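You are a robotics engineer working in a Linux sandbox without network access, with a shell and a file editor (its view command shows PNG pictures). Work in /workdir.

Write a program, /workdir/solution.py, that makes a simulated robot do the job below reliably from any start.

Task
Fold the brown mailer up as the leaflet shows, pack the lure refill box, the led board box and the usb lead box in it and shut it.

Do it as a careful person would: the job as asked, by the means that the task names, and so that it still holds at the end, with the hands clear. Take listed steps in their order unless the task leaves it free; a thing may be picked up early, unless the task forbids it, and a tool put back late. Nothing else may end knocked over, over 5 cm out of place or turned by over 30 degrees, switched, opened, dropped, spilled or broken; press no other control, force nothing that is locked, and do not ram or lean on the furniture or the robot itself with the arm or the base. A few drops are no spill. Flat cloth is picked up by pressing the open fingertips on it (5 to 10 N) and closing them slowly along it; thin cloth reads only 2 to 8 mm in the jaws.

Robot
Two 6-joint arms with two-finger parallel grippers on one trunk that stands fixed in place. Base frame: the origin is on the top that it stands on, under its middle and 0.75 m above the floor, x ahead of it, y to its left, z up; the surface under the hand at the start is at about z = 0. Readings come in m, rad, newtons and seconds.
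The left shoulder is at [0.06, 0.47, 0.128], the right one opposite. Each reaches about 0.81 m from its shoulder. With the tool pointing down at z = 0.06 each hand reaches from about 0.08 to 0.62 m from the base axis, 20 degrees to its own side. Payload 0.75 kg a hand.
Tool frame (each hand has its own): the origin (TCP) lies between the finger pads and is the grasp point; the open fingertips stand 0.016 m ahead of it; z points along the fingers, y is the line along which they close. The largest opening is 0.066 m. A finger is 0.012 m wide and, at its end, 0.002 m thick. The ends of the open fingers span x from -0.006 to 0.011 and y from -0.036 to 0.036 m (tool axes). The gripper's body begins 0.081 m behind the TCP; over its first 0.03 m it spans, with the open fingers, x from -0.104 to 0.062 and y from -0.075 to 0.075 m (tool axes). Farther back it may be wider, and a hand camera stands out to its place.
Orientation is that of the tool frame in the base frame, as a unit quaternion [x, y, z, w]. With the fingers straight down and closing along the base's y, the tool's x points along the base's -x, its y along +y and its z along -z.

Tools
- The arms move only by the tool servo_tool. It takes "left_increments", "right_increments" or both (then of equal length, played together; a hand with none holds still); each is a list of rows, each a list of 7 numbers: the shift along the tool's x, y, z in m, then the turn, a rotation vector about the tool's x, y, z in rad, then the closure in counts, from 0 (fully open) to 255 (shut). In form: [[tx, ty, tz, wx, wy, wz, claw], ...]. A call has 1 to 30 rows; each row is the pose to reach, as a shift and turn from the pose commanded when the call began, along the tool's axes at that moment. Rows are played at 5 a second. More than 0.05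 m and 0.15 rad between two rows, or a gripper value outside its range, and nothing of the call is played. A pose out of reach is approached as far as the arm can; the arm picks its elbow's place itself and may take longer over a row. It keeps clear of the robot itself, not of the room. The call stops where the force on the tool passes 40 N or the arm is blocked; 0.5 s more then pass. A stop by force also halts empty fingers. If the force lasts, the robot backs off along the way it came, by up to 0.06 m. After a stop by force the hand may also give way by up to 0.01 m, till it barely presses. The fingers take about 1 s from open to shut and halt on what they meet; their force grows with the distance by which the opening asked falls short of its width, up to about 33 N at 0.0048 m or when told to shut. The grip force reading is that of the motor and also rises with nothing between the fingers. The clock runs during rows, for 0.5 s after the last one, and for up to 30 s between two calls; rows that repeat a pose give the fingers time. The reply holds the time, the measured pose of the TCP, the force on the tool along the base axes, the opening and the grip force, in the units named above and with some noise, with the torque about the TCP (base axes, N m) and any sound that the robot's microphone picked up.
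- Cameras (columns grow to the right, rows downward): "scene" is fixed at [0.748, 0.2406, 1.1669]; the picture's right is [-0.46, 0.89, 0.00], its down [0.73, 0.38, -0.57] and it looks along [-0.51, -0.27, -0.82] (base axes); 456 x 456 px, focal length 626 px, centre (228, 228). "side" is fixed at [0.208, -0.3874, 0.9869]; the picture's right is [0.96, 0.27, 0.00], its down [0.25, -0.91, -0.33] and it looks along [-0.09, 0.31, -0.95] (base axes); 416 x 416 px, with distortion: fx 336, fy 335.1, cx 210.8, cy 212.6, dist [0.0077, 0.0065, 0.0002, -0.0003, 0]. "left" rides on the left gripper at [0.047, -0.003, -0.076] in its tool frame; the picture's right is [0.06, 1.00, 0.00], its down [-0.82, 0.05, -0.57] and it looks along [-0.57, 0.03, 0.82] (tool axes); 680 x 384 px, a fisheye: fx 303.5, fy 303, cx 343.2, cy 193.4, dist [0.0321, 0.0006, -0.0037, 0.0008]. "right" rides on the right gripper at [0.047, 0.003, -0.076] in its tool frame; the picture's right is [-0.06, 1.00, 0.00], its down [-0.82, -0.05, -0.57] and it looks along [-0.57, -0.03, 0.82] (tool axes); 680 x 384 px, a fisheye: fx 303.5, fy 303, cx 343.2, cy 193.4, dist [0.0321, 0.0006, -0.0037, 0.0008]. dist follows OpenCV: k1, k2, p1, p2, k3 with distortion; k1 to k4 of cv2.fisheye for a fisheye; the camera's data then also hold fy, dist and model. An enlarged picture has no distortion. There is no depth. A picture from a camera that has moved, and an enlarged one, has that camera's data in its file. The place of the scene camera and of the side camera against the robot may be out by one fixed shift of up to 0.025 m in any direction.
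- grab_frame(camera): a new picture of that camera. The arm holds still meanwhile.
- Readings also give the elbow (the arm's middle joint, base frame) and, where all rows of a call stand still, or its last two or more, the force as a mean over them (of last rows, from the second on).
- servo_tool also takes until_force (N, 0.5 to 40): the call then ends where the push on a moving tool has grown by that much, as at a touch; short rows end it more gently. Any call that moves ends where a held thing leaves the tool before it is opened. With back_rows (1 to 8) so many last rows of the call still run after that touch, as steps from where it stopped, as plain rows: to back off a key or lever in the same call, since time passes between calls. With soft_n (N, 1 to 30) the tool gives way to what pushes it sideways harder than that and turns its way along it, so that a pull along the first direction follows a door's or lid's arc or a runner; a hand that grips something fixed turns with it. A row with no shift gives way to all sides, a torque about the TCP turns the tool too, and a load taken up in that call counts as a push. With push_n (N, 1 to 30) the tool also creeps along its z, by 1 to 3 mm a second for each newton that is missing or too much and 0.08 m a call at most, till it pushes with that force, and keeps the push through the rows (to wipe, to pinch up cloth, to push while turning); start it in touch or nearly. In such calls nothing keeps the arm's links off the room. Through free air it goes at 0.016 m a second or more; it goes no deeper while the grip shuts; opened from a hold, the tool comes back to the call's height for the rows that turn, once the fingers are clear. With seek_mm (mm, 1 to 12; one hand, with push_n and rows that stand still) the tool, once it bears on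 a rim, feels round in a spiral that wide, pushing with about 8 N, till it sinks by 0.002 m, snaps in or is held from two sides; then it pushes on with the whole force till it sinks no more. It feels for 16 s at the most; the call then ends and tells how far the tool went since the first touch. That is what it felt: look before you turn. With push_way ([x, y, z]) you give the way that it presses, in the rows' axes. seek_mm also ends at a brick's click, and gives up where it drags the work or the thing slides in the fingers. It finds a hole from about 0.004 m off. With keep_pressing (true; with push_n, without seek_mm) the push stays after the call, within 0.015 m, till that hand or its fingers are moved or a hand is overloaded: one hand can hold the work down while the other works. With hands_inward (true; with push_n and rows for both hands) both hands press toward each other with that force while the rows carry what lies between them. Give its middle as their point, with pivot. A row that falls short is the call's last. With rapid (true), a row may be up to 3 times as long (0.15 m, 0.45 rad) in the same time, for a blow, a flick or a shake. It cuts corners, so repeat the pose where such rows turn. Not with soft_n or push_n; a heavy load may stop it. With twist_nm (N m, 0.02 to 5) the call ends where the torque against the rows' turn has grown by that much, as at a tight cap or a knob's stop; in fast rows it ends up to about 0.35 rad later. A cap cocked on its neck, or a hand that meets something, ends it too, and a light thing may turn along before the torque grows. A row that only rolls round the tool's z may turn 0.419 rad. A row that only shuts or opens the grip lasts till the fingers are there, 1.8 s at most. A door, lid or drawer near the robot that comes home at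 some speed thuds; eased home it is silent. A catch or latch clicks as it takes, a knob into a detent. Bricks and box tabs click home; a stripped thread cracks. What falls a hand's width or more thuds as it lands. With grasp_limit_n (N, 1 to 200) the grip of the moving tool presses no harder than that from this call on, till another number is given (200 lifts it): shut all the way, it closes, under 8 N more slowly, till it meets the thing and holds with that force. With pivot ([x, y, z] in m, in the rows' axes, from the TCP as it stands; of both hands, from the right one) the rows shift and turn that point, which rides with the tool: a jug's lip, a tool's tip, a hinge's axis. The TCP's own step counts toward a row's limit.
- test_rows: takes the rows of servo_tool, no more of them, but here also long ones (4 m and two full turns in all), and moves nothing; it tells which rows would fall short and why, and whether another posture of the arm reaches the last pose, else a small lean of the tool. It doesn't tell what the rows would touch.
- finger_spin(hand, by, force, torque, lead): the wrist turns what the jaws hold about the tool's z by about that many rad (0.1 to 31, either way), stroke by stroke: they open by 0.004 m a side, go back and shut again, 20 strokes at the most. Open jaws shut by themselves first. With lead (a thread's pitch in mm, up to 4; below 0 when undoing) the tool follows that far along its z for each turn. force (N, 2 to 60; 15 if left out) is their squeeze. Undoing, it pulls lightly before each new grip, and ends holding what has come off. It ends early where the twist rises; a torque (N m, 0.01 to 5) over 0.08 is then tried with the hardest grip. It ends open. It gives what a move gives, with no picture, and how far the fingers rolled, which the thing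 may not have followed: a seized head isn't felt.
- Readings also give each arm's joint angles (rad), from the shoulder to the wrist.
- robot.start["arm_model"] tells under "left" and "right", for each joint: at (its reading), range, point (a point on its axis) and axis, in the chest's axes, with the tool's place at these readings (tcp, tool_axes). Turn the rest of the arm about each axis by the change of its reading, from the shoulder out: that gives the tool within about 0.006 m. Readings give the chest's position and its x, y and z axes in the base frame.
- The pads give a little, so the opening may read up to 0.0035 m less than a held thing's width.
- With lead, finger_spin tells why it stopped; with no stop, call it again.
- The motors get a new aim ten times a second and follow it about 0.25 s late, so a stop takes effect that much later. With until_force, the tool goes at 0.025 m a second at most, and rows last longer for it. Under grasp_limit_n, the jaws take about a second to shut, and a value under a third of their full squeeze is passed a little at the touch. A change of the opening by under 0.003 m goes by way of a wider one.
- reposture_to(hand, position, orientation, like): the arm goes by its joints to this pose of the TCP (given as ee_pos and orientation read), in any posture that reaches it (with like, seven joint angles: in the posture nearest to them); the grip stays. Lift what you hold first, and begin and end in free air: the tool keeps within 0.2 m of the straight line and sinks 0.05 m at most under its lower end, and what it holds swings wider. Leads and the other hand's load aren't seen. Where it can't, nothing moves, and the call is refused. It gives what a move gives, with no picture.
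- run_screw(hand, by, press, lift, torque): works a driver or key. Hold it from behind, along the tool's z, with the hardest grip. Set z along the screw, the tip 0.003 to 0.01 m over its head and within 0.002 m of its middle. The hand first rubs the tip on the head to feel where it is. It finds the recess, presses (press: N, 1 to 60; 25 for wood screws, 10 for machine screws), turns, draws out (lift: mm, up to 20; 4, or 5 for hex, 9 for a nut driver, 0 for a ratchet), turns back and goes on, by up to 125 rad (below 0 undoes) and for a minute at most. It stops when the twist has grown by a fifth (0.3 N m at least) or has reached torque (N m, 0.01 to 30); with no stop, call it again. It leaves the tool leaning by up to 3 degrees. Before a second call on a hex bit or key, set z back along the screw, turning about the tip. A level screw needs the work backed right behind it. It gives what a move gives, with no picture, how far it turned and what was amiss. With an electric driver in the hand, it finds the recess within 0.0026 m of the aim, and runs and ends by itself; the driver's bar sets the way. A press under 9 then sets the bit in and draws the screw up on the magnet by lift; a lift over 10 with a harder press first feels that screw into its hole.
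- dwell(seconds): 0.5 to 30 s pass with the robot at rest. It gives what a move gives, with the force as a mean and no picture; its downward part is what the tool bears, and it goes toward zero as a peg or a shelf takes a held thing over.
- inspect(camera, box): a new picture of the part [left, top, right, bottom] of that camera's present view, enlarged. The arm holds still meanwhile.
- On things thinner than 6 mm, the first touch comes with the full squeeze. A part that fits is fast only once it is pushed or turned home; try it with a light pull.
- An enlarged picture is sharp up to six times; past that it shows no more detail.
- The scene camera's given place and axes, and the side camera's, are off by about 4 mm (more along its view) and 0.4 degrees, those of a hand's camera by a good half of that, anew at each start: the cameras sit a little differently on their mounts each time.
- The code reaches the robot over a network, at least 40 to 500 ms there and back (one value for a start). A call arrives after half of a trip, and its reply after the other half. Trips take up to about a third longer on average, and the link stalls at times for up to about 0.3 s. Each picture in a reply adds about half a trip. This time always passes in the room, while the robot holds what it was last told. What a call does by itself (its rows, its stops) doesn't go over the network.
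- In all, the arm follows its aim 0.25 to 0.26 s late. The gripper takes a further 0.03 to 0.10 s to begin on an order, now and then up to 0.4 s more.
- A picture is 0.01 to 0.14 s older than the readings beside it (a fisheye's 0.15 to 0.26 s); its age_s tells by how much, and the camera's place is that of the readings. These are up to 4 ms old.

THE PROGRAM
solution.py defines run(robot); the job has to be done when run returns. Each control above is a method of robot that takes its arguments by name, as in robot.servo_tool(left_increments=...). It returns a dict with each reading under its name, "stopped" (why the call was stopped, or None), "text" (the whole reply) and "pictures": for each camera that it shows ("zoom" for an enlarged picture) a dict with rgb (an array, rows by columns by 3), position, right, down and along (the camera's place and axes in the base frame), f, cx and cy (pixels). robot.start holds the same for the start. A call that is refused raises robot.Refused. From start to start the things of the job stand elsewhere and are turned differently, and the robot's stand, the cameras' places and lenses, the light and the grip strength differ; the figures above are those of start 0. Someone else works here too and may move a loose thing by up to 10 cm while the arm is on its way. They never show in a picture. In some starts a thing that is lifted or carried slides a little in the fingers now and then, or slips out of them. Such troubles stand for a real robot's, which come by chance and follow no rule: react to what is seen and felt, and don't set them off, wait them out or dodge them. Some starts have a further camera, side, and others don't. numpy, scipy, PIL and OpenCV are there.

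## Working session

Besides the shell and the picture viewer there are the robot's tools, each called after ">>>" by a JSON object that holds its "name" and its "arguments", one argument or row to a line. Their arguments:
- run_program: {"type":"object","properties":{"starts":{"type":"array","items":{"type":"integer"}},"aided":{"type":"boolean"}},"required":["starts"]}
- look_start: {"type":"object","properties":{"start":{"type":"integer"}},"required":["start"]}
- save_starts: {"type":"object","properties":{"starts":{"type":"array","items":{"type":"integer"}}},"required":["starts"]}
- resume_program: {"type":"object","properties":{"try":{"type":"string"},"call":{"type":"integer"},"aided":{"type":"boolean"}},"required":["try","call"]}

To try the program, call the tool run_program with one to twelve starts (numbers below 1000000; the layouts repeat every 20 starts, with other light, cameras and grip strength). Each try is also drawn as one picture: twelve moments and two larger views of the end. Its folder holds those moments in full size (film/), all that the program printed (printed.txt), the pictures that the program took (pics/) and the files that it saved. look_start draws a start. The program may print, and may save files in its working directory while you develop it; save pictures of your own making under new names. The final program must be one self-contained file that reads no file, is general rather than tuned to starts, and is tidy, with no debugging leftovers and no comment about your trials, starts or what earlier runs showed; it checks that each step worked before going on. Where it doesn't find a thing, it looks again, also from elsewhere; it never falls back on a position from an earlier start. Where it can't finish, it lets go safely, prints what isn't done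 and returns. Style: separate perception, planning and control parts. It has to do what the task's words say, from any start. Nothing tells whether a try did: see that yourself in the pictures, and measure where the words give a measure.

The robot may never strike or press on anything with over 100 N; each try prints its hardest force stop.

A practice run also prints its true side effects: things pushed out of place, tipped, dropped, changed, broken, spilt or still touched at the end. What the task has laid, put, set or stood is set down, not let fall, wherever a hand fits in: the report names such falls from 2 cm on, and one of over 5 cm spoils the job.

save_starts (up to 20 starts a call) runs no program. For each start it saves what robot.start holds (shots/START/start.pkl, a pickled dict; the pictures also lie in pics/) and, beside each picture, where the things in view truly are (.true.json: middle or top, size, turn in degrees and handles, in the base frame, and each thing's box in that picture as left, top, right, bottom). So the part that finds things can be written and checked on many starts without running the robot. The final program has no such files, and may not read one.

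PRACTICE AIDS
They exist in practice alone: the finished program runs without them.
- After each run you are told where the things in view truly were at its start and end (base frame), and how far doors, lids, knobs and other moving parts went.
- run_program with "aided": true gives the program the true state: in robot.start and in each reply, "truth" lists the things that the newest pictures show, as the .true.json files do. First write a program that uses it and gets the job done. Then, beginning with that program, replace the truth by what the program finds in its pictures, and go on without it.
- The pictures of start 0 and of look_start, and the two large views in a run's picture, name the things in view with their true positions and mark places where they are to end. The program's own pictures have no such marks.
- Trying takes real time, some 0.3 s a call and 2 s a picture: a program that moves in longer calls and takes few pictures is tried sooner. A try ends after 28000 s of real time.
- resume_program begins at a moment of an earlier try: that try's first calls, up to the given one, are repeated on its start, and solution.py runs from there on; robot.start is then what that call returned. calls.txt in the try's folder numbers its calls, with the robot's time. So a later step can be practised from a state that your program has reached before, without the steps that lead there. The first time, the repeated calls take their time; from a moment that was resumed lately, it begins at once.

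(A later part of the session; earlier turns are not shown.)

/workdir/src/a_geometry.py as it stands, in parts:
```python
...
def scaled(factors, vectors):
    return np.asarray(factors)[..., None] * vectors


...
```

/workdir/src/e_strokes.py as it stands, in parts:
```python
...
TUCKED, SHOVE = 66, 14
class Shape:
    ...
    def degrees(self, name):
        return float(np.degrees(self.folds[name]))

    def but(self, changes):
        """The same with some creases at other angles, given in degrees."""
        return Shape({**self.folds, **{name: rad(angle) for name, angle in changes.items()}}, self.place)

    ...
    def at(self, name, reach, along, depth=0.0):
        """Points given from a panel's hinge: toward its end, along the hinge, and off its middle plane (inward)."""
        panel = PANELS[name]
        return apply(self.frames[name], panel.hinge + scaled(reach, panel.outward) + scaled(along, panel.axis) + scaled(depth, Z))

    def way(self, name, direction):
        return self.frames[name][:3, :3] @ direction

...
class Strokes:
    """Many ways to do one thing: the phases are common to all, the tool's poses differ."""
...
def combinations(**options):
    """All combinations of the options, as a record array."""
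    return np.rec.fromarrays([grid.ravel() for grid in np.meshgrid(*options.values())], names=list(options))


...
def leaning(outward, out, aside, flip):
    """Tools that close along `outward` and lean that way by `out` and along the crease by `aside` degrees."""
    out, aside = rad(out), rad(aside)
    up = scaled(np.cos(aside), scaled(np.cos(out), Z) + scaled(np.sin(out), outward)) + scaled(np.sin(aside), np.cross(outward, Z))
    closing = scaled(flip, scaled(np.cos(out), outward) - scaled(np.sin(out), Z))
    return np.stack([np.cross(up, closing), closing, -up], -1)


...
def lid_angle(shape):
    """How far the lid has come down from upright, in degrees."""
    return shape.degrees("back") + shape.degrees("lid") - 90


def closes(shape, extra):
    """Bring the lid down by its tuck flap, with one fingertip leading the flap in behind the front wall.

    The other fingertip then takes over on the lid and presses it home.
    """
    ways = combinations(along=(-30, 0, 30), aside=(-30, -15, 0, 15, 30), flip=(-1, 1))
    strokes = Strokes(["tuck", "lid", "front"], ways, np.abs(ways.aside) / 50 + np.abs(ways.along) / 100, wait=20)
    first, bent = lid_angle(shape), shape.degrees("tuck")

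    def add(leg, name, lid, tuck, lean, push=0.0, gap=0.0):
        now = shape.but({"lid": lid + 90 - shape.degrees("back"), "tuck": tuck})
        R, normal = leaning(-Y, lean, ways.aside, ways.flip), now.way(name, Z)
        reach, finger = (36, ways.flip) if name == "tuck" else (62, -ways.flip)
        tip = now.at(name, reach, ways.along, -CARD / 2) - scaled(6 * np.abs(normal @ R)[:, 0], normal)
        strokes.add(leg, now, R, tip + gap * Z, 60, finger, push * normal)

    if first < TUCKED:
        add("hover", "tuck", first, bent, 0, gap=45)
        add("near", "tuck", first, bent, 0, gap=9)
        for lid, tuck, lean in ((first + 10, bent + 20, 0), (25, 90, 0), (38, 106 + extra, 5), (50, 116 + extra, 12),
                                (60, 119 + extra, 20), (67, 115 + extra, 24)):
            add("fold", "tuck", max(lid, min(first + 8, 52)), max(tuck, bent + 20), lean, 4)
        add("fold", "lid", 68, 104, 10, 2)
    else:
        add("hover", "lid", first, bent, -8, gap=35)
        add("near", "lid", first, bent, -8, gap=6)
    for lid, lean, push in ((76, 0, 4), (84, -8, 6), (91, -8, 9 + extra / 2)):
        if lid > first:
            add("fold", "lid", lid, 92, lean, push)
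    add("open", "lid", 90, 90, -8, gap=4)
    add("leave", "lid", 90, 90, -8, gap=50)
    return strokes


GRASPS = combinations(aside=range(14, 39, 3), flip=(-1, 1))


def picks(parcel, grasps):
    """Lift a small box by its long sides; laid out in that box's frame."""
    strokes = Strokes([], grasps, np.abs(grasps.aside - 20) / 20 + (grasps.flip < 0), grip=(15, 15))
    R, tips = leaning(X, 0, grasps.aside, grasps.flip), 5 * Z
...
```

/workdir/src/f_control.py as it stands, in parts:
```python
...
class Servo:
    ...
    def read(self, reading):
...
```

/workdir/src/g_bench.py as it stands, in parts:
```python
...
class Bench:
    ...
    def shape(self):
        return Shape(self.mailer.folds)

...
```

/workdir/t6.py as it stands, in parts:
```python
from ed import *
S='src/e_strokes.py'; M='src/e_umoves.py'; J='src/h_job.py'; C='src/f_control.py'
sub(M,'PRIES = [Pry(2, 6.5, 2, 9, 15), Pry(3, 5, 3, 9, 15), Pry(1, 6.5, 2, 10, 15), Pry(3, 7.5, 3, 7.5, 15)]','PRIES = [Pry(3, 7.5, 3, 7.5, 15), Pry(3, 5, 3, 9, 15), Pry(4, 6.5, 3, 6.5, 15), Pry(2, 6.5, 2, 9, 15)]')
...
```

```bash
cd /workdir; cat src/h_job.py
```

```text
# ======================================================================================
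# The job
# ======================================================================================

COMFORTABLE = 2.0


class Job(Bench):
    """Plans each move, plays it, and looks whether it worked."""

    def __init__(self, robot):
        super().__init__(robot)
        self.agenda = Agenda()

    def prepare(self, moves):
        """One of the moves and a plan for it; where all are awkward or impossible, the mailer is slid first."""
        for slid in range(6):
            best, steps = None, []
            for move in moves:
                steps.append(move.step(self.shape))
                plan = steps[-1].choose(self.chains, self.room, self.mailer.place)
                if plan and plan.cost < COMFORTABLE + 0.5 * slid:
                    return move, plan
                if plan and (best is None or plan.cost < best[1].cost):
                    best = move, plan
            if slid == 5:
                break
            slides = Slides(self.shape, self.mailer.place, self.chains, self.room)
            way = next(filter(None, (slides.toward(step, best[1].cost - 0.4 if best else np.inf) for step in steps)), None)
            if way is None:
                break
            self.slide(*way)
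        if best is None:
            raise Trouble(f"the arms cannot get at the mailer to {' '.join(map(str, moves[0].name))}")
        return best

    def hover(self, *choices):
        """Bring the hands to where their strokes begin and look; tells whether the mailer is still as planned for."""
        planned = self.mailer
        goals = {choice.side: (choice.joints[0], choice.strokes.openings[0]) for choice in choices}
        self.park(*(SHOULDERS.keys() - goals.keys()))
        if not self.travel(goals, (25,)):
            self.park(*goals)
            if not self.travel(goals):
                self.observe()
                return False
        eyes = [OTHER[side] if self.arms[side].loaded else side for side in goals]
        if not self.glance(eyes) and not self.glance([*eyes, *self.fixed]):
            self.observe()
            if planned.offset(self.mailer) > 12 or not self.travel(goals):
                return False
        return planned.offset(self.mailer) < 12

    def play(self, choice, *legs, stride=9.0, **options):
        keys = choice.keys(self.mailer.place, *legs)
        return not keys or self.driver.follow(choice.side, keys, stride, **options)

    def take(self, choice):
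        """From hovering to the first touch and the grip; a pinch has to feel the card."""
        arm = self.arms[choice.side]
        limit, *_ = choice.strokes.grip
        stages = [["set"], ["grip"]] if limit < 200 else [["set", "grip"]]
        return (self.play(choice, "hover", "near", hold=1) and all(self.play(choice, *legs) for legs in stages[:-1])
                and self.play(choice, *stages[-1], hold=1, grasp_limit_n=limit) and (arm.grip != CARD or 0.3 < arm.opening < 8))

    def let_go(self, choice):
        if not self.play(choice, "back", "open", "leave") and not self.play(choice, "open", "leave"):
            self.back_off(choice.side, choice.strokes.openings[-1])

    def slide(self, grip, places):
        """Take hold of the mailer and slide it through the places."""
        if not self.hover(grip):
            return
        arm = self.arms[grip.side]
        if self.take(grip):
            keys = [grip.keys(pose(p=Z) @ place, "grip")[0] for place in places]
            self.driver.follow(grip.side, keys, 16)
            reached = places[np.argmin([np.abs(difference(key.tool, arm.tool)) @ vec(1, 1, 1, 100, 100, 100) for key in keys])]
            self.mailer = self.mailer.moved(reached)
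            self.seen = self.seen.moved(blend(reached, places[0], 0.4 * arm.push.any()))
        self.let_go(grip)
        self.check([grip.side], "front")

    def check(self, sides, crease):
        if not self.glance([*sides, "scene"], crease):
            self.observe(crease)

    def latch(self, work):
        """Squeeze a rolled wall and work it up and down till its tabs are heard to click home."""
        for attempt in range(3):
            if attempt:
                self.play(work, "ease", hold=1)
            self.play(work, "clamp", hold=3)
            self.play(work, "latch", hold=1)
            if self.driver.heard.count("click") >= 2:
                return

    def stroke(self, work, hold):
        """Play a stroke, with the other hand holding the mailer if need be; tells whether nothing stopped it."""
        def holder(leg, **options):
            return hold is None or self.play(hold, leg, **options)

        strokes = work.strokes
        if not ((hold is None or self.take(hold)) and holder("rock", stride=6, hold=2) and self.take(work)
                and holder("down", stride=6) and holder("shift") and self.play(work, "raise")
                and self.play(work, "fold", stride=strokes.stride, hold=2 + 5 * min(strokes.wait, 1), grasp_limit_n=strokes.grip[1])):
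            return False
        if work.keys(self.mailer.place, "finish"):
            self.let_go(hold)
            self.mailer, hold = Mailer(self.mailer.place, strokes.shape_after("fold").folds), self.park(hold.side)
            if not self.play(work, "finish", stride=6, hold=3):
                return False
            self.latch(work)
        if strokes.wait > 1:
            self.robot.dwell(seconds=strokes.wait - 1)
        self.let_go(work)
        if hold:
            self.let_go(hold)
        return True

    def carry_out(self, moves):
        """Make one of the moves and measure what came of it; gives the move."""
        for _ in range(4):
            move, (_, work, hold) = self.prepare(moves)
            choices = [work] if hold is None else [hold, work]
            if not self.hover(*choices):
                continue
            self.driver.heard = ""
            if self.stroke(work, hold):
                for arm in self.arms.values():
                    arm.boldness = 1.0
            else:
                for choice in choices[::-1]:
                    self.back_off(choice.side, max(self.arms[choice.side].opening, choice.strokes.openings[-1]))
            self.agenda.note(move, self.driver.heard)
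            self.firm = latched(self.agenda.clicked)
            self.mailer = Mailer(self.mailer.place, work.strokes.shape_after("leave").folds).folded(self.firm)
            self.check([choice.side for choice in choices], move.crease)
            return move
        raise Trouble("the hands cannot get to the mailer")

    def work_off(self, due):
        """Make moves till none is due."""
        while moves := due(self.shape):
            if self.agenda.tries[moves[0].name] >= 18:
                raise Trouble(f"it does not work to {' '.join(map(str, moves[0].name))}")
            self.carry_out(moves)

    # ---- Packing ----

    def fetch(self, parcel, pick, planned):
        """Look at the box once more from above and lift it; gives where it stood, or None if it is not in the hand."""
        side, arm = pick.side, self.arms[pick.side]
        self.park(OTHER[side])
        if not self.travel({side: (pick.joints[0], OPEN)}):
            return None
        found = find_parcel([self.shoot(side)], parcel, planned, 24, self.support)
        place = min((found.place, found.place @ planar(0, 0, np.pi)), key=lambda place: np.abs(place - planned).sum())
        if found.score < SPOTTED or joint_room(arm.chain.joints(pick.keys(place, "set")[0].tool)) < -0.05:
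            return None
        self.driver.follow(side, pick.keys(place, "hover", "near"), hold=1)
        if self.driver.follow(side, pick.keys(place, "set"), 8, hold=1):
            self.driver.follow(side, pick.keys(place, "grip"), hold=3, grasp_limit_n=pick.strokes.grip[0])
            arm.loaded = bool(abs(arm.opening + 1.5 - parcel.size[0]) < 8)
        if not arm.loaded:
            self.back_off(side, OPEN)
            return None
        self.driver.follow(side, pick.keys(place, "leave"))
        return place

    def set_down(self, side, down, opened):
        self.driver.follow(side, down, 8, hold=1)
        self.arms[side].loaded = False
        self.driver.follow(side, opened, 14)

    def put_back(self, pick, place):
        if self.travel({pick.side: (pick.joints[0], OPEN)}):
            self.set_down(pick.side, pick.keys(place, "grip"), pick.keys(place, "set") + pick.keys(place, "hover"))

    def stow(self, step):
        """Carry the box that is in the hand to the mailer and set it down in it; tells whether that could be done."""
        for _ in range(3):
            plan = step.choose(self.chains, self.room, self.mailer.place)
            if plan and self.hover(plan.work):
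                put, place = plan.work, self.mailer.place
                self.set_down(put.side, put.keys(place, "hover", "near", "set"), put.keys(place, "open", "leave"))
                return True
        return False

    def shows(self, side, parcel, near):
        """Whether this hand's camera shows the box close to a pose, in the mailer."""
        found = find_parcel([self.shoot(side)], parcel, near, 32, self.support)
        return found.score > 0.7 * SPOTTED and self.is_inside(found.place)

    def pack(self, parcel):
        """Put a box into the mailer, on top of those that are there."""
        near = self.room.board
        for _ in range(6):
            near = self.locate(parcel, near)
            if self.is_inside(near):
                break
            pick, near, step = packing(self.shape, parcel, self.level, near, self.chains, self.room)
            self.prepare([Move(("pack", parcel.name), None, lambda shape: step)])
            try:
                place = self.fetch(parcel, pick, near)
                if place is None:
                    continue
                if not self.stow(step):
                    self.put_back(pick, place)
                    continue
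                near = self.mailer.place
                if self.shows(pick.side, parcel, near):
                    break
            except Slipped:
                near = self.arms[pick.side].tool
                self.back_off(pick.side, OPEN)
        else:
            raise Trouble(f"the {parcel.name} cannot be packed")
        self.level += parcel.size[2]

    # ---- The whole ----

    def raise_walls(self):
        self.work_off(self.agenda.walls)

    def shut(self):
        """Shut the lid, and see that it stays so with the hands clear."""
        for _ in range(4):
            self.work_off(self.agenda.lid)
            self.park(*SHOULDERS)
            self.robot.dwell(seconds=5)
            self.observe("lid")
            if not self.agenda.lid(self.shape):
                return
        raise Trouble("the lid does not stay shut")

    def stand_down(self):
        """Set down what a hand still carries, open both hands and draw them up."""
        for side, arm in self.arms.items():
            with contextlib.suppress(Trouble, self.robot.Refused):
                if arm.loaded:
                    tool = arm.tool
                    low = nudged(tool, vec(0, 0, self.support(tool[None])[0] + 5 - apply(tool, TIP * Z)[2], 0, 0, 0))
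                    self.set_down(side, [Key(low, arm.grip, squeeze=OPEN)], [Key(low, OPEN), Key(tool, OPEN)])
                if self.room and not self.is_parked(side):
                    self.back_off(side, OPEN)
        if self.room:
            with contextlib.suppress(Trouble, self.robot.Refused):
                self.park(*SHOULDERS)


def run(robot):
    job = Job(robot)
    steps = [("find the things", job.survey), ("fold up the mailer's walls", job.raise_walls),
             *((f"pack the {parcel.name}", functools.partial(job.pack, parcel)) for parcel in PARCELS),
             ("shut the mailer", job.shut)]
    while steps:
        try:
            steps[0][1]()
        except (Trouble, robot.Refused) as trouble:
            job.stand_down()
            print(f"Stopped: {trouble}. Not done: {'; '.join(name for name, _ in steps)}.")
            return
        del steps[0]
    print("The mailer is folded up, packed and shut.")
```

```bash
cd /workdir; W=150 ./lg 050 22 | grep -v "glance sh\|snap\|anchor" | tail -48
```

```text
  [154] NO sh0.69 mv [ 3.1  4.6 -1. ] BAD BW=72/65 RIW=32/0 FW~90
[160] set+grip r tip [160.5  -0.7   2.9] err [ 1.  -0.8 -2.8] F [-3.  2. 21.] op 59.7
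[162] fold l tip [-56.9   9.   34.3] err [-0.5 -1.8  4. ] F [-7.  6. 20.] op 0.1
== FW=83 BW=89 LFE=-8 RFE=-8 call 168 t=302 cpu=37 | BW=88 FW=84? LBE=-15 LFE=-8? RBE=-15 RFE=-8 | [264, 53, 2] -65 t0
  locate lure refill box [ 451.  -343.2  170.9] 12.0 calls 8 true [451.0, -340.0, 20.0, 81, 'age', 0]
 plan ('pack', 'lure refill box') 0.0 R:asi=20,fli=1 0s
  [182] fetch R:asi=20,fli=1 [ 456.5 -353.7  170.1] op 44.9 true [462.0, -313.0, 94.0, 81, 'age', 0]
[185] down r tip [0.2 3.9 5.5] err [ 0.2 -0.5 -0.4] F [-3.  1.  5.] op 44.9
  shows 1.0 [ 1.3 -1.6 -0.2] true [262.0, 53.0, 11.0, -155, 'age', 0]
== lure refill box call 189 t=336 cpu=40 | BW=88 FW=84 LBE=-15 LFE=-8 RBE=-15 RFE=-8 | [264, 53, 2] -65 t0
  locate led board box [ 363.  -333.7  174. ] 12.0 calls 2 true [363.0, -331.0, 20.0, 84, 'age', 0]
 plan ('pack', 'led board box') 0.0 R:asi=20,fli=1 0s
  [197] fetch R:asi=20,fli=1 [ 363.7 -342.9  172.6] op 49.4 true [368.0, -302.0, 99.0, 84, 'age', 0]
[200] down r tip [ 0.8  5.  21.5] err [ 0.9  0.6 -0.4] F [-1.  1.  4.] op 49.4
  shows 1.0 [ 1.4 -2.2  1.2] true [262.0, 53.0, 27.0, -154, 'age', 0]
== led board box call 204 t=361 cpu=41 | BW=88 FW=84 LBE=-15 LFE=-8 RBE=-15 RFE=-8 | [264, 53, 2] -65 t0
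  locate usb lead box [ 275.5 -324.1  178.4] 12.0 calls 2 true [275.0, -323.0, 21.0, 88, 'age', 0]
 plan ('pack', 'usb lead box') 0.0 R:asi=20,fli=1 0s
  [212] fetch R:asi=20,fli=1 [ 274.5 -332.2  176.7] op 41.0 true [276.0, -293.0, 100.0, 87, 'age', 0]
[215] down r tip [-0.9  4.2 39.1] err [-0.9 -0.2  1.1] F [-2.  0.  5.] op 41.0
  shows 0.92 [ 0.9 -2.2  0.1] true [261.0, 54.0, 44.0, -155, 'age', 0]
== usb lead box call 219 t=385 cpu=42 | BW=88 FW=84 LBE=-15 LFE=-8 RBE=-15 RFE=-8 | [264, 53, 2] -65 t0
 plan ('fold', ('wing', 1)) 0.24 R:asi=30,swi=0,fli=-1 L:alo=60,asi=0,fli=-1 0s
  [223] NO sh0.60 mv [-3.1 -2.1  0.1] BAD RBE=0/-15
[229] set+grip l tip [-58.3 -60.2  43.2] err [ 0.1  0.5 -1.1] F [ 2. -0.  1.] op 2.3
[231] down l tip [-58.7 -56.4  43.5] err [-0.4  0.1 -1. ] F [3. 0. 9.] op 2.3
[232] fold r tip [ 47.8  55.6 116.3] err [3.4 3.  0.2] F [-0.  8. -1.] op 14.3
  [239] NO sh0.78 mv [ 1.6 -4.8 -2.7] BAD RBE=0/-15 RLW=109/2 RLW~90
  [244] seen sh0.89 mv [ 2.  -6.5 -3.2] RLW~1
== FW=86 BW=89 LFE=-7 LBE=-15 RFE=-8 RBE=-16 call 244 t=428 cpu=47 | BW=98? FW=86? LBE=-15 LFE=-8 RBE=-15? RFE=-8 RLW=2 | [259, 50, 2] -68 t0
 plan ('fold', ('wing', 1)) 0.11 R:asi=30,swi=0,fli=-1 L:alo=60,asi=0,fli=-1 0s
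  [248] NO sh0.67 mv [-0.9  0.5  0. ]
[254] set+grip l tip [-58.7 -58.8  42.5] err [-0.4  0.8 -1.9] F [ 2. -0. -0.] op 2.2
[256] down l tip [-58.8 -56.5  42.6] err [-0.4  0.  -1.9] F [ 1. -0.  8.] op 2.2
[257] fold r tip [ 45.   55.2 114.4] err [ 1.9  0.9 -1.7] F [-1.  7. -1.] op 11.1
  [264] NO sh0.80 mv [ 1.8 -4.5 -2.5] BAD RLW=112/3 RLW~90
  [269] seen sh0.89 mv [ 2.4 -6.6 -3.1] RLW~1
== FW=86 BW=89 LFE=-7 LBE=-15 RFE=-8 RBE=-15 call 269 t=472 cpu=50 | BW=98? FW=86? LBE=-15 LFE=-8 RBE=-15? RFE=-8 RLW=3 | [253, 47, 2] -71 t0
 plan ('fold', ('wing', 1)) 0.09 R:asi=30,swi=0,fli=-1 L:alo=60,asi=0,fli=-1 0s
  [273] NO sh0.64 mv [-0.5  0.9 -0. ]
[279] set+grip l tip [-58.  -59.3  43. ] err [ 0.3  0.4 -1.4] F [ 4. -1.  0.] op 2.2
[281] down l tip [-58.3 -56.7  43. ] err [ 0.  -0.2 -1.5] F [ 5.  1. 13.] op 2.2
[282] fold r tip [ 43.   56.5 114.4] err [ 0.8  0.4 -1.6] F [ 3. -0. -1.] op 7.7
== FW=87 BW=101 LFE=-8 LBE=-14 RFE=-7 RBE=-15 RLW=105 call 289 t=507 cpu=52 | BW=100 FW=86 LBE=-15 LFE=-8 RBE=-15 RFE=-8? RLW=4 | [248, 44, 2] -75 t0
FAILED Trouble("the arms cannot get at the mailer to fold ('wing', -1)")
FAILED Trouble("the arms cannot get at the mailer to fold ('wing', -1)")
  [294] seen sh0.89 mv [ 0.7 -2.5 -0.5]
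== END FW=86 BW=89 LFE=-7 LBE=-15 RFE=-8 RBE=-15 RLW=3 call 297 t=532 cpu=59 | BW=100? FW=86? LBE=-15 LFE=-8 RBE=-15? RFE=-8 RLW=3 | [247, 43, 2] -76 
```

```bash
cd /workdir; cat ed.py; cp -r src my/src050; python3 - <<'E'
import re
p='src/e_strokes.py'; s=open(p).read()
a=s.index('def closes('); b=s.index('GRASPS = ')
s=s[:a]+'''def closes(shape, extra):
    """Bring the lid down with one fingertip, while the other bends the tuck flap and leads it in behind the front wall.

    The first fingertip then presses the lid home.
    """
    ways = combinations(along=(-30, 0, 30), aside=(-30, -15, 0, 15, 30), flip=(-1, 1))
    strokes = Strokes(["tuck", "lid", "front"], ways, np.abs(ways.aside) / 50 + np.abs(ways.along) / 100, wait=20, stride=7)
    first, bent, span = lid_angle(shape), shape.degrees("tuck"), 44

    def add(leg, lid, tuck, lean, name, reach, opening, pushes=(0, 0), gap=0.0):
        now, R = shape.but({"lid": lid + 90 - shape.degrees("back"), "tuck": tuck}), leaning(-Y, lean, ways.aside, ways.flip)
        tip = now.at(name, reach, ways.along, -CARD / 2) + scaled(6 * np.abs(np.sin(rad(ways.aside))) + gap, Z)
        force = pushes[0] * now.way("lid", Z) + pushes[1] * now.way("tuck", Z)
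        strokes.add(leg, now, R, tip, opening, ways.flip if name == "tuck" else -ways.flip, force)

    def lead(leg, lid, tuck, reach=33, **more):
        both_touch = lid - np.degrees(np.arccos((reach * np.sin(rad(tuck)) + CARD / 2) / span))
        add(leg, lid, tuck, max(both_touch, -12), "tuck", reach, span, **more)

    def press(leg, lid, lean, **more):
        add(leg, lid, 92, lean, "lid", 64, 60, **more)

    if first < TUCKED:
        lead("hover", first, bent, gap=45)
        lead("near", first, bent, gap=9)
        for lid, tuck, pushes in ((first + 8, 65, (0, 4)), (25, 88, (1, 7)), (36, 92, (3, 7)), (46, 104, (5, 8))):
            lead("fold", min(max(lid, first + 4), 52), max(tuck, bent + 15), pushes=pushes)
        for lid, tuck, reach in ((55, 117, 33), (64, 118, 32), (73, 113, 29)):
            lead("fold", lid, tuck + extra, reach, pushes=(8, 8))
        press("fold", 75, 9, pushes=(6, 0))
    else:
        press("hover", first, -8, gap=35)
        press("near", first, -8, gap=6)
    for lid, lean, push in ((83, 0, 7), (91, -8, 11 + extra / 2)):
        if lid > first:
            press("fold", lid, lean, pushes=(push, 0))
    press("open", 90, -8, gap=4)
    press("leave", 90, -8, gap=50)
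    return strokes


'''+s[b:]
open(p,'w').write(s)
E
cat src/f_control.py; cat mock.py | head -70; nproc
```

```text
def sub(p,a,b,n=1):
    s=open(p).read(); assert a in s,(p,a); open(p,'w').write(s.replace(a,b) if n==0 else s.replace(a,b,n))
def between(p,a,b,new):
    s=open(p).read(); i=s.index(a); j=s.index(b,i) if b else len(s); open(p,'w').write(s[:i]+new+s[j:])


# ======================================================================================
# Control
# ======================================================================================

class Slipped(Trouble):
    """What a hand carried has left it."""


Row = namedtuple("Row", "q opening force squeeze", defaults=(NO_FORCE, 0.0))


class Servo:
    """One soft arm: turns wanted joint angles into commands that allow for sag, friction and a push."""

    FRICTION = vec(4, 14, 8.5, 4, 4.5, 4.5) * 1e-3
    STIFFNESS = vec(100, 265, 227, 30, 37, 20) * 1e3
    SAG = vec(0, 42, 28, 40, 30, 0) * 1e-6

    def __init__(self, side, reading):
        self.side, self.chain = side, Chain(side)
        self.asked, self.loaded, self.boldness, self.adrift = OPEN, False, 1.0, False
        self.read(reading)
        self.command = pose(np.diag([-1.0, 1, -1]), self.read_pose[:3, 3])
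        self.bias, self.slack, self.friction = np.zeros(6), np.zeros(6), self.FRICTION.copy()
        self.aim, self.grip, self.push, self.squeeze = self.read_q, OPEN, NO_FORCE, 0.0

    def read(self, reading):
        side = self.side
        self.read_pose = pose(Rotation.from_quat(reading[side + "_orientation"]).as_matrix(),
                              1000 * np.array(reading[side + "_ee_pos"]))
        self.read_q = self.joints_for(self.read_pose)
        self.adrift |= np.abs(self.posture(self.read_q) - reading[side + "_joint angles"]).max() > 1
        self.opening = 1000 * reading[side + "_opening"]
        self.force = np.array(reading.get(side + "_mean force", reading[side + "_force"]))

    def posture(self, q):
        """Joint angles as the robot counts them."""
        mirror = -np.sign(SHOULDERS[self.side][1])
        return np.insert(q * vec(mirror, 1, 1, mirror, 1, mirror), 2, 0)

    def joints_for(self, read_pose):
        return solve_joints(inverse(self.chain.nominal) @ read_pose)

    @property
    def q(self):
        return self.read_q + self.chain.zeros

    @property
    def tool(self):
        return self.chain.tool(self.q)

    @property
    def wanted(self):
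        """The true joint angles that the last row asked for."""
        return self.aim + self.chain.zeros

    @property
    def row(self):
        return Row(self.wanted, self.grip, self.push, self.squeeze)

    def halt(self):
        """Take note that the robot has dropped the command for the pose at that moment, from which the arm may have sunk since."""
        self.adrift |= np.linalg.norm(difference(self.command, self.read_pose)[:3]) > 2.5
        self.command, self.aim, self.push = self.read_pose, self.read_q, NO_FORCE
        self.take_up_slack()

    def fall_short(self):
        """Take note that the robot has put a command of its own in place of the last, which can only be guessed."""
        self.command = self.chain.nominal @ links(self.read_q + self.droop(self.read_q)[0])[0]
        self.aim, self.push, self.adrift = self.read_q, NO_FORCE, True

    def droop(self, q, force=NO_FORCE):
        """How far the command must lead the joints to carry the hand, and how far to push with this force."""
        T, elbow, wrist, hinges = links(q)
        origins = np.array([0 * elbow, 0 * elbow, elbow, wrist, wrist, wrist])
        weight = np.cross(hinges, apply(T, -120 * Z) - origins)[:, 2]
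        return self.SAG * weight + self.bias, np.cross(hinges, apply(T, TIP * Z) - origins) @ force / self.STIFFNESS

    def commands(self, rows, rapid=False):
        """The rows with the pose to command for each; rows are repeated where one step would be too long.

        A joint's friction opposes its motion or, while it stands, any change of the push.
        """
        out, before, pushed, last = [], self.aim if self.push.any() else self.read_q, self.push, self.command
        for row in rows:
            q = row.q - self.chain.zeros
            sag, strain = self.droop(q, self.boldness * row.force)
            self.slack = np.clip(self.slack + (q - before + 0.4 * self.droop(q, row.force - pushed)[1]) / 0.0015, -1, 1)
            T = self.chain.nominal @ links(q + sag + strain + self.friction * self.slack)[0]
            step = difference(last, T)
            count = int(max(np.linalg.norm(step[:3]) / 47, np.linalg.norm(step[3:]) / 0.143) / (3 if rapid else 1)) + 1
            out += [(row, nudged(last, step * (i + 1) / count)) for i in range(count)]
            before, pushed, last = q, row.force, T
        return out

    def closure(self, row):
        """The gripper's count for a row. Small changes are left out, as the jaws would open to make them."""
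        asked = 0 if self.loaded else float(np.clip(row.opening - row.squeeze, 0, OPEN))
        if abs(asked - self.asked) > 3.5 or asked in (0, OPEN):
            self.asked = asked
        return 255 * (1 - self.asked / OPEN)

    def lead(self):
        return wrap(self.joints_for(self.command) - self.read_q) - self.droop(self.read_q)[0]

    def learn(self, q_before):
        """After a move through free air, bring sag and friction nearer to what the joints did."""
        miss = (self.lead() - self.friction * self.slack) * (np.abs(self.slack) > 0.99)
        miss = np.clip(miss, -0.01, 0.01) * (np.abs(self.read_q - q_before) > 0.002)
        self.bias += 0.35 * miss
        self.friction = np.clip(self.friction + 0.2 * miss * self.slack, 0.5 * self.FRICTION, 1.6 * self.FRICTION)
        self.take_up_slack()

    def take_up_slack(self):
        self.slack = np.clip(self.lead() / self.friction, -1, 1)


class Driver:
    """Plays paths on the robot and keeps its latest readings."""

    def __init__(self, robot):
        self.robot = robot
        self.arms = {side: Servo(side, robot.start) for side in SHOULDERS}
        self.heard = ""

    def note(self, reply):
        for arm in self.arms.values():
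            arm.read(reply)
        return reply

    def play(self, side, rows, free=False, **options):
        """Play the rows; tells whether the arm got through all of them."""
        arm = self.arms[side]
        commands = arm.commands(rows, options.get("rapid"))
        for part in np.array_split(np.arange(len(commands)), -(-len(commands) // 30)):
            (chunk, poses), q_before = zip(*(commands[i] for i in part)), arm.read_q
            steps = [inverse(arm.command) @ T for T in poses]
            increments = [[*(T[:3, 3] / 1000).tolist(), *rotvec(T).tolist(), arm.closure(row)] for T, row in zip(steps, chunk)]
            reply = self.note(self.robot.servo_tool(**{side + "_increments": increments}, **options))
            self.heard += reply["text"]
            arm.command, arm.aim = poses[-1], chunk[-1].q - arm.chain.zeros
            arm.grip, arm.push, arm.squeeze = chunk[-1][1:]
            other_row, parted = self.arms[OTHER[side]].row, re.search(r"row (\d+).*left the tool", reply["text"])
            for pressing in self.arms.values():
                if re.search(pressing.side + " hand.*passed its limit", reply["text"]):
                    pressing.boldness = max(0.7 * pressing.boldness, 0.4)
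            cut_short = reply["stopped"] or "out of reach" in reply["text"]
            if reply["stopped"]:
                for halted in self.arms.values():
                    halted.halt()
            elif cut_short:
                arm.fall_short()
            if arm.loaded and (parted or arm.opening < 25):
                arm.loaded = False
                raise Slipped(f"a box has slipped out of the {side} hand")
            if parted:
                # Card that merely shifts between the fingers ends a call too.
                rest = [row for row, _ in commands[part[0] + int(parted[1]):]]
                if other_row.force.any():
                    self.play(OTHER[side], [other_row])
                return not rest or self.play(side, rest, **options)
            if cut_short:
                return False
        if free and not arm.adrift:
            arm.learn(q_before)
        return True

    def anchor(self, side):
        """In free air, give an arm whose command is only guessed that command as an absolute pose, in the usual posture."""
        arm = self.arms[side]
        q = np.clip(arm.joints_for(arm.command), JOINT_LOW - 0.08, JOINT_HIGH + 0.04)
        while wrist_radius(q) < 60:
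            q[1] += 0.05
        T = arm.chain.nominal @ links(q)[0]
        with contextlib.suppress(self.robot.Refused):
            reply = self.robot.reposture_to(hand=side, position=(T[:3, 3] / 1000).tolist(), like=arm.posture(q).tolist(),
                                            orientation=Rotation.from_matrix(T[:3, :3]).as_quat().tolist())
            arm.command, arm.adrift = T, False
            self.note(reply)
            arm.aim = arm.read_q
            arm.take_up_slack()

    def swing(self, side, waypoints, opening):
        """Move through free air, straight in joint space from waypoint to waypoint; an empty hand hurries between them."""
        arm, path = self.arms[side], []
        if arm.adrift:
            self.anchor(side)
        for ends in zip([arm.wanted, *waypoints], waypoints):
            leg = joint_path(ends, 40, 0.13)[1:]
            path += [q for i, q in enumerate(leg) if arm.loaded or i % 2 == 0 or i >= len(leg) - 2 or q[4] < 0.7]
        rows = [Row(q, now) for q, now in zip(path, openings_along(path, arm.grip, opening))]
        return self.play(side, rows, free=True, rapid=not arm.loaded)

    def follow(self, side, keys, stride=12.0, hold=0, **options):
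        """Move the tool in straight lines through the keys."""
        arm = self.arms[side]
        keys = dense([Key(arm.chain.tool(arm.wanted), arm.grip, arm.push, arm.squeeze), *keys], stride, 0.1)[1:]
        rows = [Row(arm.chain.joints(key.tool), *key[1:]) for key in keys]
        return self.play(side, rows + rows[-1:] * hold, **options)
"""offline: plan the whole job on ideal kinematics.  python3 mock.py 0 1 2"""
from exp import *
import exp,harness,sys
exp.log=harness.log=dev.print=log=builtins.print
ROOMS={**pickle.load(open('my/rooms0.pkl','rb')),**pickle.load(open('my/rooms1.pkl','rb'))}
class FakeDriver(Driver):
    def __init__(s,robot):
        Driver.__init__(s,robot); s.t=0
    def play(s,side,rows,free=False,**o):
        a=s.arms[side]; c=a.commands(rows,o.get('rapid')); s.t+=.2*len(c)+.8; a.command=c[-1][1]
        if joint_room(np.array([r.q for r in rows])).min()<-.15: log('   OUT OF RANGE',side)
        a.aim=a.read_q=rows[-1].q; a.grip,a.push,a.squeeze=rows[-1][1:]; a.opening=a.grip; s.heard+='click click'; a.read_pose=a.command; return True
class R:
    n=0; Refused=KeyError
    def __init__(s,k): s.start=pickle.load(open(f'shots/{k}/start.pkl','rb'))
    def dwell(s,seconds): pass
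    def grab_frame(s,camera): return s.start
    def inspect(s,camera,box): return {'pictures':{'zoom':s.start['pictures'][camera]}}
class Mock(Job):
    def __init__(b,k):
        Job.__init__(b,R(k)); b.driver=FakeDriver(b.robot); b.arms=b.driver.arms; T=truth_of(k); b.T=T
        b.mailer=b.seen=Mailer(tpose(T['brown mailer'])); b.room=Room(b.mailer.place,tpose(T['spares board']) if 'spares board' in T else ROOMS[k][0],ROOMS[k][1],b.first_hands); b.slid=0; b.costs=[]
        for s in SHOULDERS: b.driver.swing(s,[b.parked(s)],OPEN)
    def glance(b,*a):
        if os.environ.get('S') and any(x.loaded for x in b.arms.values()): m=b.mailer; Job.glance(b,*a); b.mailer=m
        b.seen=b.mailer; b.driver.t+=1; return True
    def observe(b,*a): b.park(*SHOULDERS); b.seen=b.mailer
    def locate(b,p,near):
        if p.name in b.T: return pose(p=12*Z)@tpose(b.T[p.name])@planar(0,0,np.pi/2)
        return pose(p=12*Z)@b.room.board@planar(0,88*(PARCELS.index(p)-1),np.pi/2)
    def shoot(b,*a):
        if not os.environ.get('S'): return None
        v=Job.shoot(b,*a); return v
    def prepare(b,moves):
        t=time.process_time(); mv,p=Job.prepare(b,moves); b.costs.append(round(p.cost,1))
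        if V: log(' plan',mv.name,round(p.cost,2),*[notes(c) for c in p[1:] if c],f'{time.process_time()-t:.0f}s t={b.driver.t:.0f}')
        return mv,p
    def slide(b,grip,places):
        b.slid+=1
        if V: log(' slide',notes(grip),xyt(places[0]),'->',xyt(places[-1]),len(places))
        Job.slide(b,grip,places)
    def travel(b,goals,*a):
        t=time.process_time(); r=Job.travel(b,goals,*a)
        if not r and V: log('  no travel',list(goals),a,round(time.process_time()-t))
        return r
V=os.environ.get('V')
def fake_finder(): dev.find_parcel=lambda views,parcel,near,*a: Found(1,near)
def save(b,f):
    r=b.robot; b.robot=b.driver.robot=None; fs=b.firsts; b.firsts=None; pickle.dump(b.__dict__,open(f,'wb')); b.robot=b.driver.robot=r; b.firsts=fs
def load(k,tag):
    b=Mock(k); r,fs=b.robot,b.firsts; b.__dict__.update(pickle.load(open(f'my/m{k}{tag}.pkl','rb'))); b.robot=b.driver.robot=r; b.firsts=fs; return b
if __name__=='__main__':
  import mock
  for k in map(int,sys.argv[1:]):
    b=mock.Mock(k); t=time.process_time(); r='ok'
    fake_finder()
    try:
        b.work_off(b.agenda.walls); save(b,f'my/m{k}w.pkl'); b.costs.append(f'|{b.slid}|')
        for p in PARCELS: b.pack(p)
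        b.costs.append(f'|{b.slid}|'); b.shut()
    except Trouble as e: r='TROUBLE '+str(e)+' | '+believed(b.mailer)
    save(b,f'my/m{k}.pkl')
    log(k,r,xyt(b.mailer.place),'slides',b.slid,f'sim {b.driver.t:.0f} cpu {time.process_time()-t:.0f}',*b.costs,flush=True)
2
```

```bash
cd /workdir; cat src/g_bench.py; cat harness.py
```

```text
RAISED = vec(0, -0.6, 1.6, 0, 2.05, 0)
CREDIBLE, SPOTTED = 0.7, 0.5


class Bench:
    """Moves the arms about safely and looks at things; holds what is known of the scene.

    mailer is the mailer as it should be now, and seen as it was last measured; level is how high it is filled.
    firm holds the angles of the creases that latched tabs keep as they are.
    """

    def __init__(self, robot):
        self.robot, self.driver = robot, Driver(robot)
        self.arms = self.driver.arms
        self.calibration, self.room, self.mailer, self.seen = Calibration(), None, None, None
        self.firsts = {name: View(picture, name, self.arms[name].read_q if name in SHOULDERS else None)
                       for name, picture in robot.start["pictures"].items()}
        self.fixed = [name for name in self.firsts if name not in SHOULDERS]
        self.first_hands = [arm.tool[:3, 3] for arm in self.arms.values()]
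        self.level, self.firm = CARD, {}
        self.rng = np.random.default_rng(1)

    @property
    def chains(self):
        return {side: arm.chain for side, arm in self.arms.items()}

    @property
    def shape(self):
        return Shape(self.mailer.folds)

    @property
    def card(self):
        return card_points(self.mailer.frames())

    # ---- Travelling ----

    def surroundings(self, side, other_at=None):
        other = self.arms[OTHER[side]]
        q, opening = other_at or (other.q, other.opening)
        return Surroundings(self.arms[side].chain, self.room, self.card, Body(other.chain, q[None], opening))

    def routes(self, goals, order, clearance):
        """Waypoints for the arms if they go to their goals (posture and opening) in this order, or None."""
        ways = {}
        for side in order:
            arm, (goal, opening) = self.arms[side], goals[side]
            around = self.surroundings(side, goals[OTHER[side]] if ways else None)
            if len(order) > 1 and not ways and Body(arm.chain, goal[None], opening).gaps(around.other)[0] < 70:
                return None
            ways[side] = around.route(arm.wanted, goal, (arm.grip, opening), clearance + 22 * arm.loaded)
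            if ways[side] is None:
                return None
        return ways

    def travel(self, goals, clearances=(25, 8)):
        """Bring one arm or both to their goals; tells whether there was a way."""
        options = itertools.product(clearances, itertools.permutations(goals))
        ways = next(filter(None, (self.routes(goals, order, clearance) for clearance, order in options)), None)
        for side, waypoints in (ways or {}).items():
            if not self.driver.swing(side, waypoints, goals[side][1]):
                self.back_off(side)
                return False
        return ways is not None

    def back_off(self, side, opening=None):
        """Draw a hand back along its fingers and a little up."""
        arm = self.arms[side]
        tool, opening = arm.tool, arm.opening if opening is None else opening
        drawn = nudged(tool, vec(*(10 * Z - 45 * tool[:3, 2]), 0, 0, 0))
        self.driver.follow(side, [Key(tool, opening), Key(drawn if joint_room(arm.chain.joints(drawn)) > -0.1 else tool, opening)])

    def parked(self, side):
        """The arm drawn up high, out of the scene camera's way and with its own camera toward the mailer."""
        chain, middle = self.arms[side].chain, self.mailer.place[:3, 3]
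        way, swerves = middle - SHOULDERS[side], vec(0, -0.5, 0.5, -1, 1)
        q = RAISED + np.outer(np.clip(np.arctan2(way[1], way[0]) + swerves, -2.1, 2.1), np.eye(6)[0])
        way = middle - chain.tool(q)[:, :3, 3]
        q[:, 5] = wrap(q[:, 0] - np.arctan2(way[:, 1], way[:, 0]))
        eye = self.calibration.camera(self.firsts["scene"])[:3, 3]
        balls = np.concatenate([chain.spheres(q), (chain.tool(q) @ vec((0, 0, -40, 1), (0, 0, -120, 1)).T)[:, :3].swapaxes(1, 2)], 1) - eye
        misses = np.linalg.norm(np.cross(balls[:, :, None], unit(self.card[::25] - eye)), axis=-1)
        return q[np.argmin(np.mean(misses.min(1) < 75, 1) + 0.06 * np.abs(swerves))]

    def is_parked(self, side):
        arm = self.arms[side]
        return np.abs(arm.wanted - self.parked(side)).max() < 0.3 and arm.grip == OPEN

    def park(self, *sides):
        for _ in range(3):
            goals = {side: (self.parked(side), OPEN) for side in sides if not self.is_parked(side)}
            if not goals or self.travel(goals):
                return
            for side in goals:
                self.back_off(side)
        raise Trouble("an arm finds no way out")

    # ---- Looking ----

    def pixels(self, source, points):
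        """Where the points would now lie in a camera's whole picture, and that picture's size."""
        whole = self.firsts[source]
        camera = whole.pose
        if source in SHOULDERS:
            camera = self.arms[source].tool @ inverse(Chain(source).tool(whole.read_q)) @ whole.read_pose
        return whole.project(points, camera), vec(*whole.size)

    def shoot(self, source, points=None):
        """A view from a camera; enlarged round the points, if any are given and they leave room for that."""
        pixels, size = self.pixels(source, np.zeros((1, 3)) if points is None else points)
        low, high = pixels.min(0), pixels.max(0)
        half = max(0.56 * (high - low).max(), 40)
        if points is None or half > 0.55 * size.min():
            picture = self.robot.grab_frame(camera=source)["pictures"][source]
        else:
            half = min(half, size.min() / 2)
            middle = np.clip((low + high) / 2, half, size - half)
            box = [int(v) for v in (*(middle - half), *(middle + half))]
            picture = self.robot.inspect(camera=source, box=box)["pictures"]["zoom"]
        view = View(picture, source, self.arms[source].read_q if source in SHOULDERS else None)
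        view.pose = self.calibration.camera(view)
        view.hide_robot([(arm.chain, arm.q, arm.opening, arm.loaded) for arm in self.arms.values()], source)
        return view

    def glance(self, sources, *creases):
        """Measure the mailer with these cameras as the arms stand; tells whether it and the creases were made out."""
        sight = measure([self.shoot(source, self.card) for source in sources], self.mailer, self.seen, self.firm)
        if sight.share < CREDIBLE or sight.doubtful(creases):
            return False
        self.mailer = self.seen = sight.mailer
        return True

    def make_out(self, views):
        """The best fit to the views: of the mailer as expected or as it was before, on its floor or tipped, there or moved far."""
        def guesses():
            shapes = [self.mailer] if self.mailer is self.seen else [self.mailer, self.seen]
            shapes += [shape.folded({"tipped": not shape.folds.get("tipped")}) for shape in shapes if 0 < shape.folds["back"] < rad(65)]
            yield self.mailer, self.seen
            yield from ((shape, shape) for shape in shapes if shape.folds.get("tipped") != self.mailer.folds.get("tipped"))
            for shape in shapes if best.share < 0.7 else ():
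                found = relocate(views, shape)
                yield found, self.seen.moved(found.place) if shape is self.mailer else found
            yield best.mailer, best.mailer

        best = None
        for guess in guesses():
            best = max(filter(None, (best, measure(views, *guess, self.firm))), key=lambda sight: sight.share)
            if best.share >= 0.85:
                break
        return best

    def observe(self, *creases):
        """Measure the mailer with the arms out of the way, and from elsewhere till the creases are certain."""
        self.park(*SHOULDERS)
        views = [self.shoot(source, self.card) for source in ("scene", *SHOULDERS)]
        for attempt in range(5):
            sight = self.make_out(views)
            if sight.share >= CREDIBLE:
                self.mailer = sight.mailer
                if not sight.doubtful(creases) or attempt >= 2:
                    self.seen = self.mailer
                    return
            points = self.card[CARD_PANELS == NAMES.index((sight.doubtful(creases) or ["floor"])[0])]
            views.append(self.peer(points, [view.pose[:3, 3] for view in views], self.card))
        raise Trouble("the mailer cannot be made out")

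    def peer(self, points, eyes, framed):
        """A hand camera's view of the points, from a free place that shows them and is far from the eyes used so far."""
        options = []
        for side, chain in self.chains.items():
            q = viewpoints(chain, points.mean(0), (260, 380), (0, 60), 300, self.rng)[:25]
            for posture in q[self.surroundings(side).gaps(q, OPEN) > 50] if len(q) else ():
                eye = apply(chain.tool(posture), CAMERA_AT)
                shown = np.mean(first_hit(self.mailer.frames(), eye, points)[1] > 0.98)
                options.append((shown * min(cdist([eye], eyes).min(), 250), side, posture))
        for _, side, posture in sorted(options, key=lambda option: -option[0])[:4]:
            if self.travel({side: (posture, OPEN)}, (25,)):
                view = self.shoot(side, framed)
                self.park(side)
                return view
        raise Trouble("no hand can get a better look")

    def is_inside(self, places):
        return box_gap(apply(inverse(self.mailer.place), places[..., :3, 3])[..., :2], vec(OUTER_X, BACK_Y)) < 0

    def support(self, places):
        """The height of what a small box would stand on at these places."""
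        on_board = box_gap(apply(inverse(self.room.board), places[..., :3, 3])[..., :2], BOARD_SIZE[:2] / 2) < 0
        return np.where(self.is_inside(places), self.level, BOARD_SIZE[2] * on_board)

    def locate(self, parcel, near):
        """The place of a small box; the search widens round a pose, with ever more views."""
        region = near[:3, 3] * vec(1, 1, 0) + rim_spots(vec(130, 130), 0, 20, 3)
        views = [self.shoot(source, region) for source in self.fixed]
        for attempt, reach in enumerate((130, 200, 200, 300, 300)):
            if attempt == 1:
                self.park(*SHOULDERS)
                views = [self.shoot(source) for source in self.firsts]
            elif attempt:
                views.append(self.peer(region, [view.pose[:3, 3] for view in views], None))
            found = find_parcel(views, parcel, near, reach, self.support)
            if found.score > SPOTTED:
                return found.place
        raise Trouble(f"the {parcel.name} is not to be found")

    # ---- Getting to know the scene ----

    def survey(self):
        """Draw the arms up, find blank, board and leaflet, and calibrate arms and cameras against the blank."""
        for side, arm in self.arms.items():
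            self.driver.swing(side, [np.append(arm.q[0], RAISED[1:])], OPEN)
        for _ in range(3):
            views = [self.shoot(source) for source in self.fixed]
            self.mailer = self.seen = Mailer(self.search(views, find_blank, "the mailer's blank"))
            for side in SHOULDERS:
                self.driver.swing(side, [self.parked(side)], OPEN)
                views.append(self.shoot(side))
            self.furnish(views)
            if self.calibrate():
                for view in views:
                    view.pose = self.calibration.camera(view)
                return self.furnish(views)
        raise Trouble("the cameras cannot be calibrated against the blank")

    def search(self, views, finder, what):
        """The place of a thing; while the views don't show it, the raised hands look round and add more."""
        for waist, side in [*itertools.product((0, 0.9, -0.9, 1.9, -1.9), SHOULDERS), (None, None)]:
            found = finder(views)
            if found.score > (0.6 if side else 0.4):
                return found.place
            if side:
                inward = -np.sign(SHOULDERS[side][1])
                self.driver.swing(side, [np.append(np.clip(inward + waist, -2.15, 2.15), RAISED[1:])], OPEN)
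                views.append(self.shoot(side))
        raise Trouble(f"{what} is not to be found")

    def furnish(self, views):
        board = self.search(views, functools.partial(find_board, blank=self.mailer), "the board")
        leaflet = self.search(views, functools.partial(find_leaflet, blank=self.mailer), "the leaflet")
        self.room = Room(self.mailer.place, board, leaflet, self.first_hands)

    def calibrate(self):
        """Look at the flat blank from many postures; tells whether all went well and the blank lay still."""
        def use(view):
            self.calibration.sight(view, self.mailer)
            self.mailer = self.seen = self.calibration.solve(self.mailer)
            for name, arm in self.arms.items():
                arm.chain = Chain(name, self.calibration.errors[name])

        self.calibration = Calibration()
        for source in self.fixed:
            use(self.shoot(source, self.card))
        for side, arm in self.arms.items():
            visited = []
            while self.calibration.count(side) < 7 and len(visited) < self.calibration.count(side) + 5:
                visited.append(self.fresh_viewpoint(side, visited))
                if self.travel({side: (visited[-1], OPEN)}, (25,)):
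                    use(self.shoot(side))
            self.park(side)
        before = self.mailer
        return min(map(self.calibration.count, SHOULDERS)) == 7 and self.glance(self.fixed) and before.offset(self.mailer) < 5

    def fresh_viewpoint(self, side, visited):
        """A free posture that shows the blank and differs most from the visited ones."""
        chain, around = self.arms[side].chain, self.surroundings(side)
        targets = apply(self.mailer.place, self.rng.uniform((-70, -20, 0), (70, 110, 0), (3000, 3)))
        farthest = 300 if visited else 380
        q = viewpoints(chain, targets, (farthest - 110, farthest), (0, 55), len(targets), self.rng)
        scale = vec(3, 2, 2, 1.5, 1.5, 0.7)
        novelty = cdist(q * scale, np.array(visited) * scale).min(1) if visited else -np.abs(q - self.parked(side)).sum(1)
        for candidate in q[np.argsort(-np.minimum(novelty, 2.2) - 0.2 * self.rng.random(len(q)))]:
            if around.gaps(candidate[None], OPEN)[0] > 55:
                return candidate
        raise Trouble(f"the {side} hand cannot get a look at the blank")
"""dev harness: from harness import *; b=begin(robot[,run,n]); mark(b,name)"""
import os
os.environ.setdefault('OMP_NUM_THREADS','1')
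from dev import *
import dev,builtins,time,traceback
def log(*a):
    with open('out.txt','a') as f: builtins.print(*a,file=f)
dev.print=log
def short(n): return ''.join(w[0] for w in n.split()).upper()
def self_heard(r): return {k:v for k,v in r.items() if 'sound' in k or 'hear' in k or 'micro' in k}
class Spy:
    def __init__(s,robot,n=0):
        s.robot=robot; s.start=robot.start; s.Refused=robot.Refused; s.n=n; s.truth={}; s.see(robot.start); s.t=robot.start.get('time',0); s.verbose=True; s.until=s.t+1500; s.real=time.time()+3600
    def see(s,r):
        for t in s.truth.values(): t['old']=True
        for t in r.get('truth',[]): s.truth[t['name'].replace('brown mailer ','')]=dict(t,n=s.n)
    def __getattr__(s,name):
        def f(**k):
            if s.t>s.until or time.time()>s.real: raise KeyError('dev: budget used up')
            s.n+=1; r=s.last=getattr(s.robot,name)(**k); s.see(r); s.t=r.get('time',s.t)
            if name=='reposture_to': log('   anchor',s.n,k['hand'],(vec(*r[k['hand']+'_ee_pos'])-k['position'])*1000)
            if name in('servo_tool','dwell'):
                s.moved=r
                ex=[l for l in r['text'].split('\n') if not l.startswith(('time','left_','right_','chest','left joints','right joints','stops so far'))]
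                if self_heard(r): log('   HEARD',s.n,self_heard(r))
                if ex: log('   TEXT',s.n,[e[:170] for e in ex])
            return r
        return f
    def angles(s):
        if 'brown mailer' not in s.truth: return ''
        m=s.truth['brown mailer']
        return '| '+' '.join(f"{short(n)}={t['now']:.0f}{'?' if t.get('n',0)<s.n-3 else ''}" for n,t in sorted(s.truth.items()) if 'now' in t and abs(t['now'])>1.5)+f" | {[round(1000*c) for c in m['centre']]} {m['yaw']:.0f} t{m['tilt']}"
def mark(b,name):
    r=b.robot; b.robot=b.driver.robot=None
    os.makedirs('st',exist_ok=True); pickle.dump((b,r.truth),open(f'st/{r.n}.pkl','wb')); b.robot=b.driver.robot=r
    log(f'== {name} call {r.n} t={r.t:.0f} cpu={time.process_time():.0f}',r.angles())
def begin(robot,run=None,n=0,cls=None):
    r=Spy(robot,n)
    if run is None: return (cls or Bench)(r)
    b,tr=pickle.load(open(glob.glob(f'/workdir/runs/{run}*/st/{n}.pkl')[0],'rb')); r.truth={**tr,**r.truth}
    b.robot=b.driver.robot=r
    if cls: b.__class__=cls
    for a in b.arms.values():
        a.__dict__.setdefault('boldness',1.0); a.__dict__.setdefault('adrift',False)
    b.agenda.__dict__.setdefault('clicked',set())
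    return b
def keep(b,v,name,m=None,k=1):
    cv2.imwrite(name+'.png',overlay(v,m,k) if m else v.rgb[:,:,::-1].astype(np.uint8)); pickle.dump((v,b.mailer,dict(b.robot.truth)),open(name+'.pkl','wb'))
def snap(b,name,cam='scene',at=(0,20,40),r=190):
    v=b.shoot(cam,apply(b.mailer.place,at),r); keep(b,v,name); return v
def show(b,side,tag='',finger=0):
    a=b.arms[side]; M=b.mailer.place; T=a.tool
    log(f'[{b.robot.n}] {tag} {side[0]} tip',apply(inverse(M)@T,(0,finger*a.opening/2,TIP)).round(1),'err',(M[:3,:3].T@(T[:3,3]-a.chain.tool(a.wanted)[:3,3])).round(1),'F',(M[:3,:3].T@a.force).round(0),'op',round(a.opening,1))
def plan(b,strokes,holds=None):
    t=time.process_time(); strokes=list(strokes); holds=list(holds) if holds else None
    r=choose(strokes,holds,b.chains,b.room,b.mailer.place)
    if r is None: log('NO PLAN',[len(reachable(strokes,c,b.mailer.place)) for c in b.chains.values()],sum(bool(s.sound) for s in strokes)); raise Trouble('no plan')
    for c in r:
        if c: log('  plan',c.side,round(c.cost,2),c.stroke.notes,round(time.process_time()-t,1))
    return r
def stepwise(b,c,cuts,tag='',finger=0,stride=10.):
    keys=c.stroke.placed(b.mailer.place); b.travel(c.side,c.joints[0],keys[0].opening); i=1
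    for j in list(cuts)+[len(keys)]:
        ok=b.driver.follow(c.side,keys[i:j],stride); show(b,c.side,f'{tag}{j-1}',finger); i=j
        if not ok: return False
    return True
LONG={'front':'front wall','back':'back wall','lid':'lid','tuck':'tuck flap','front ear':'front ear','back ear':'back ear','wing':'lid wing','outer':'outer wall','top':'wall top','inner':'inner wall'}
def tname(n): return LONG[n] if isinstance(n,str) else ('left ','right ')[n[1]>0]+LONG[n[0]]
def true_folds(b):
    for c in b.fixed: b.robot.grab_frame(camera=c)
    b.mailer=b.mailer.folded({n:rad(b.robot.truth[tname(n)]['now']) for n in CREASES if tname(n) in b.robot.truth}); log('  truth',b.robot.angles())
```

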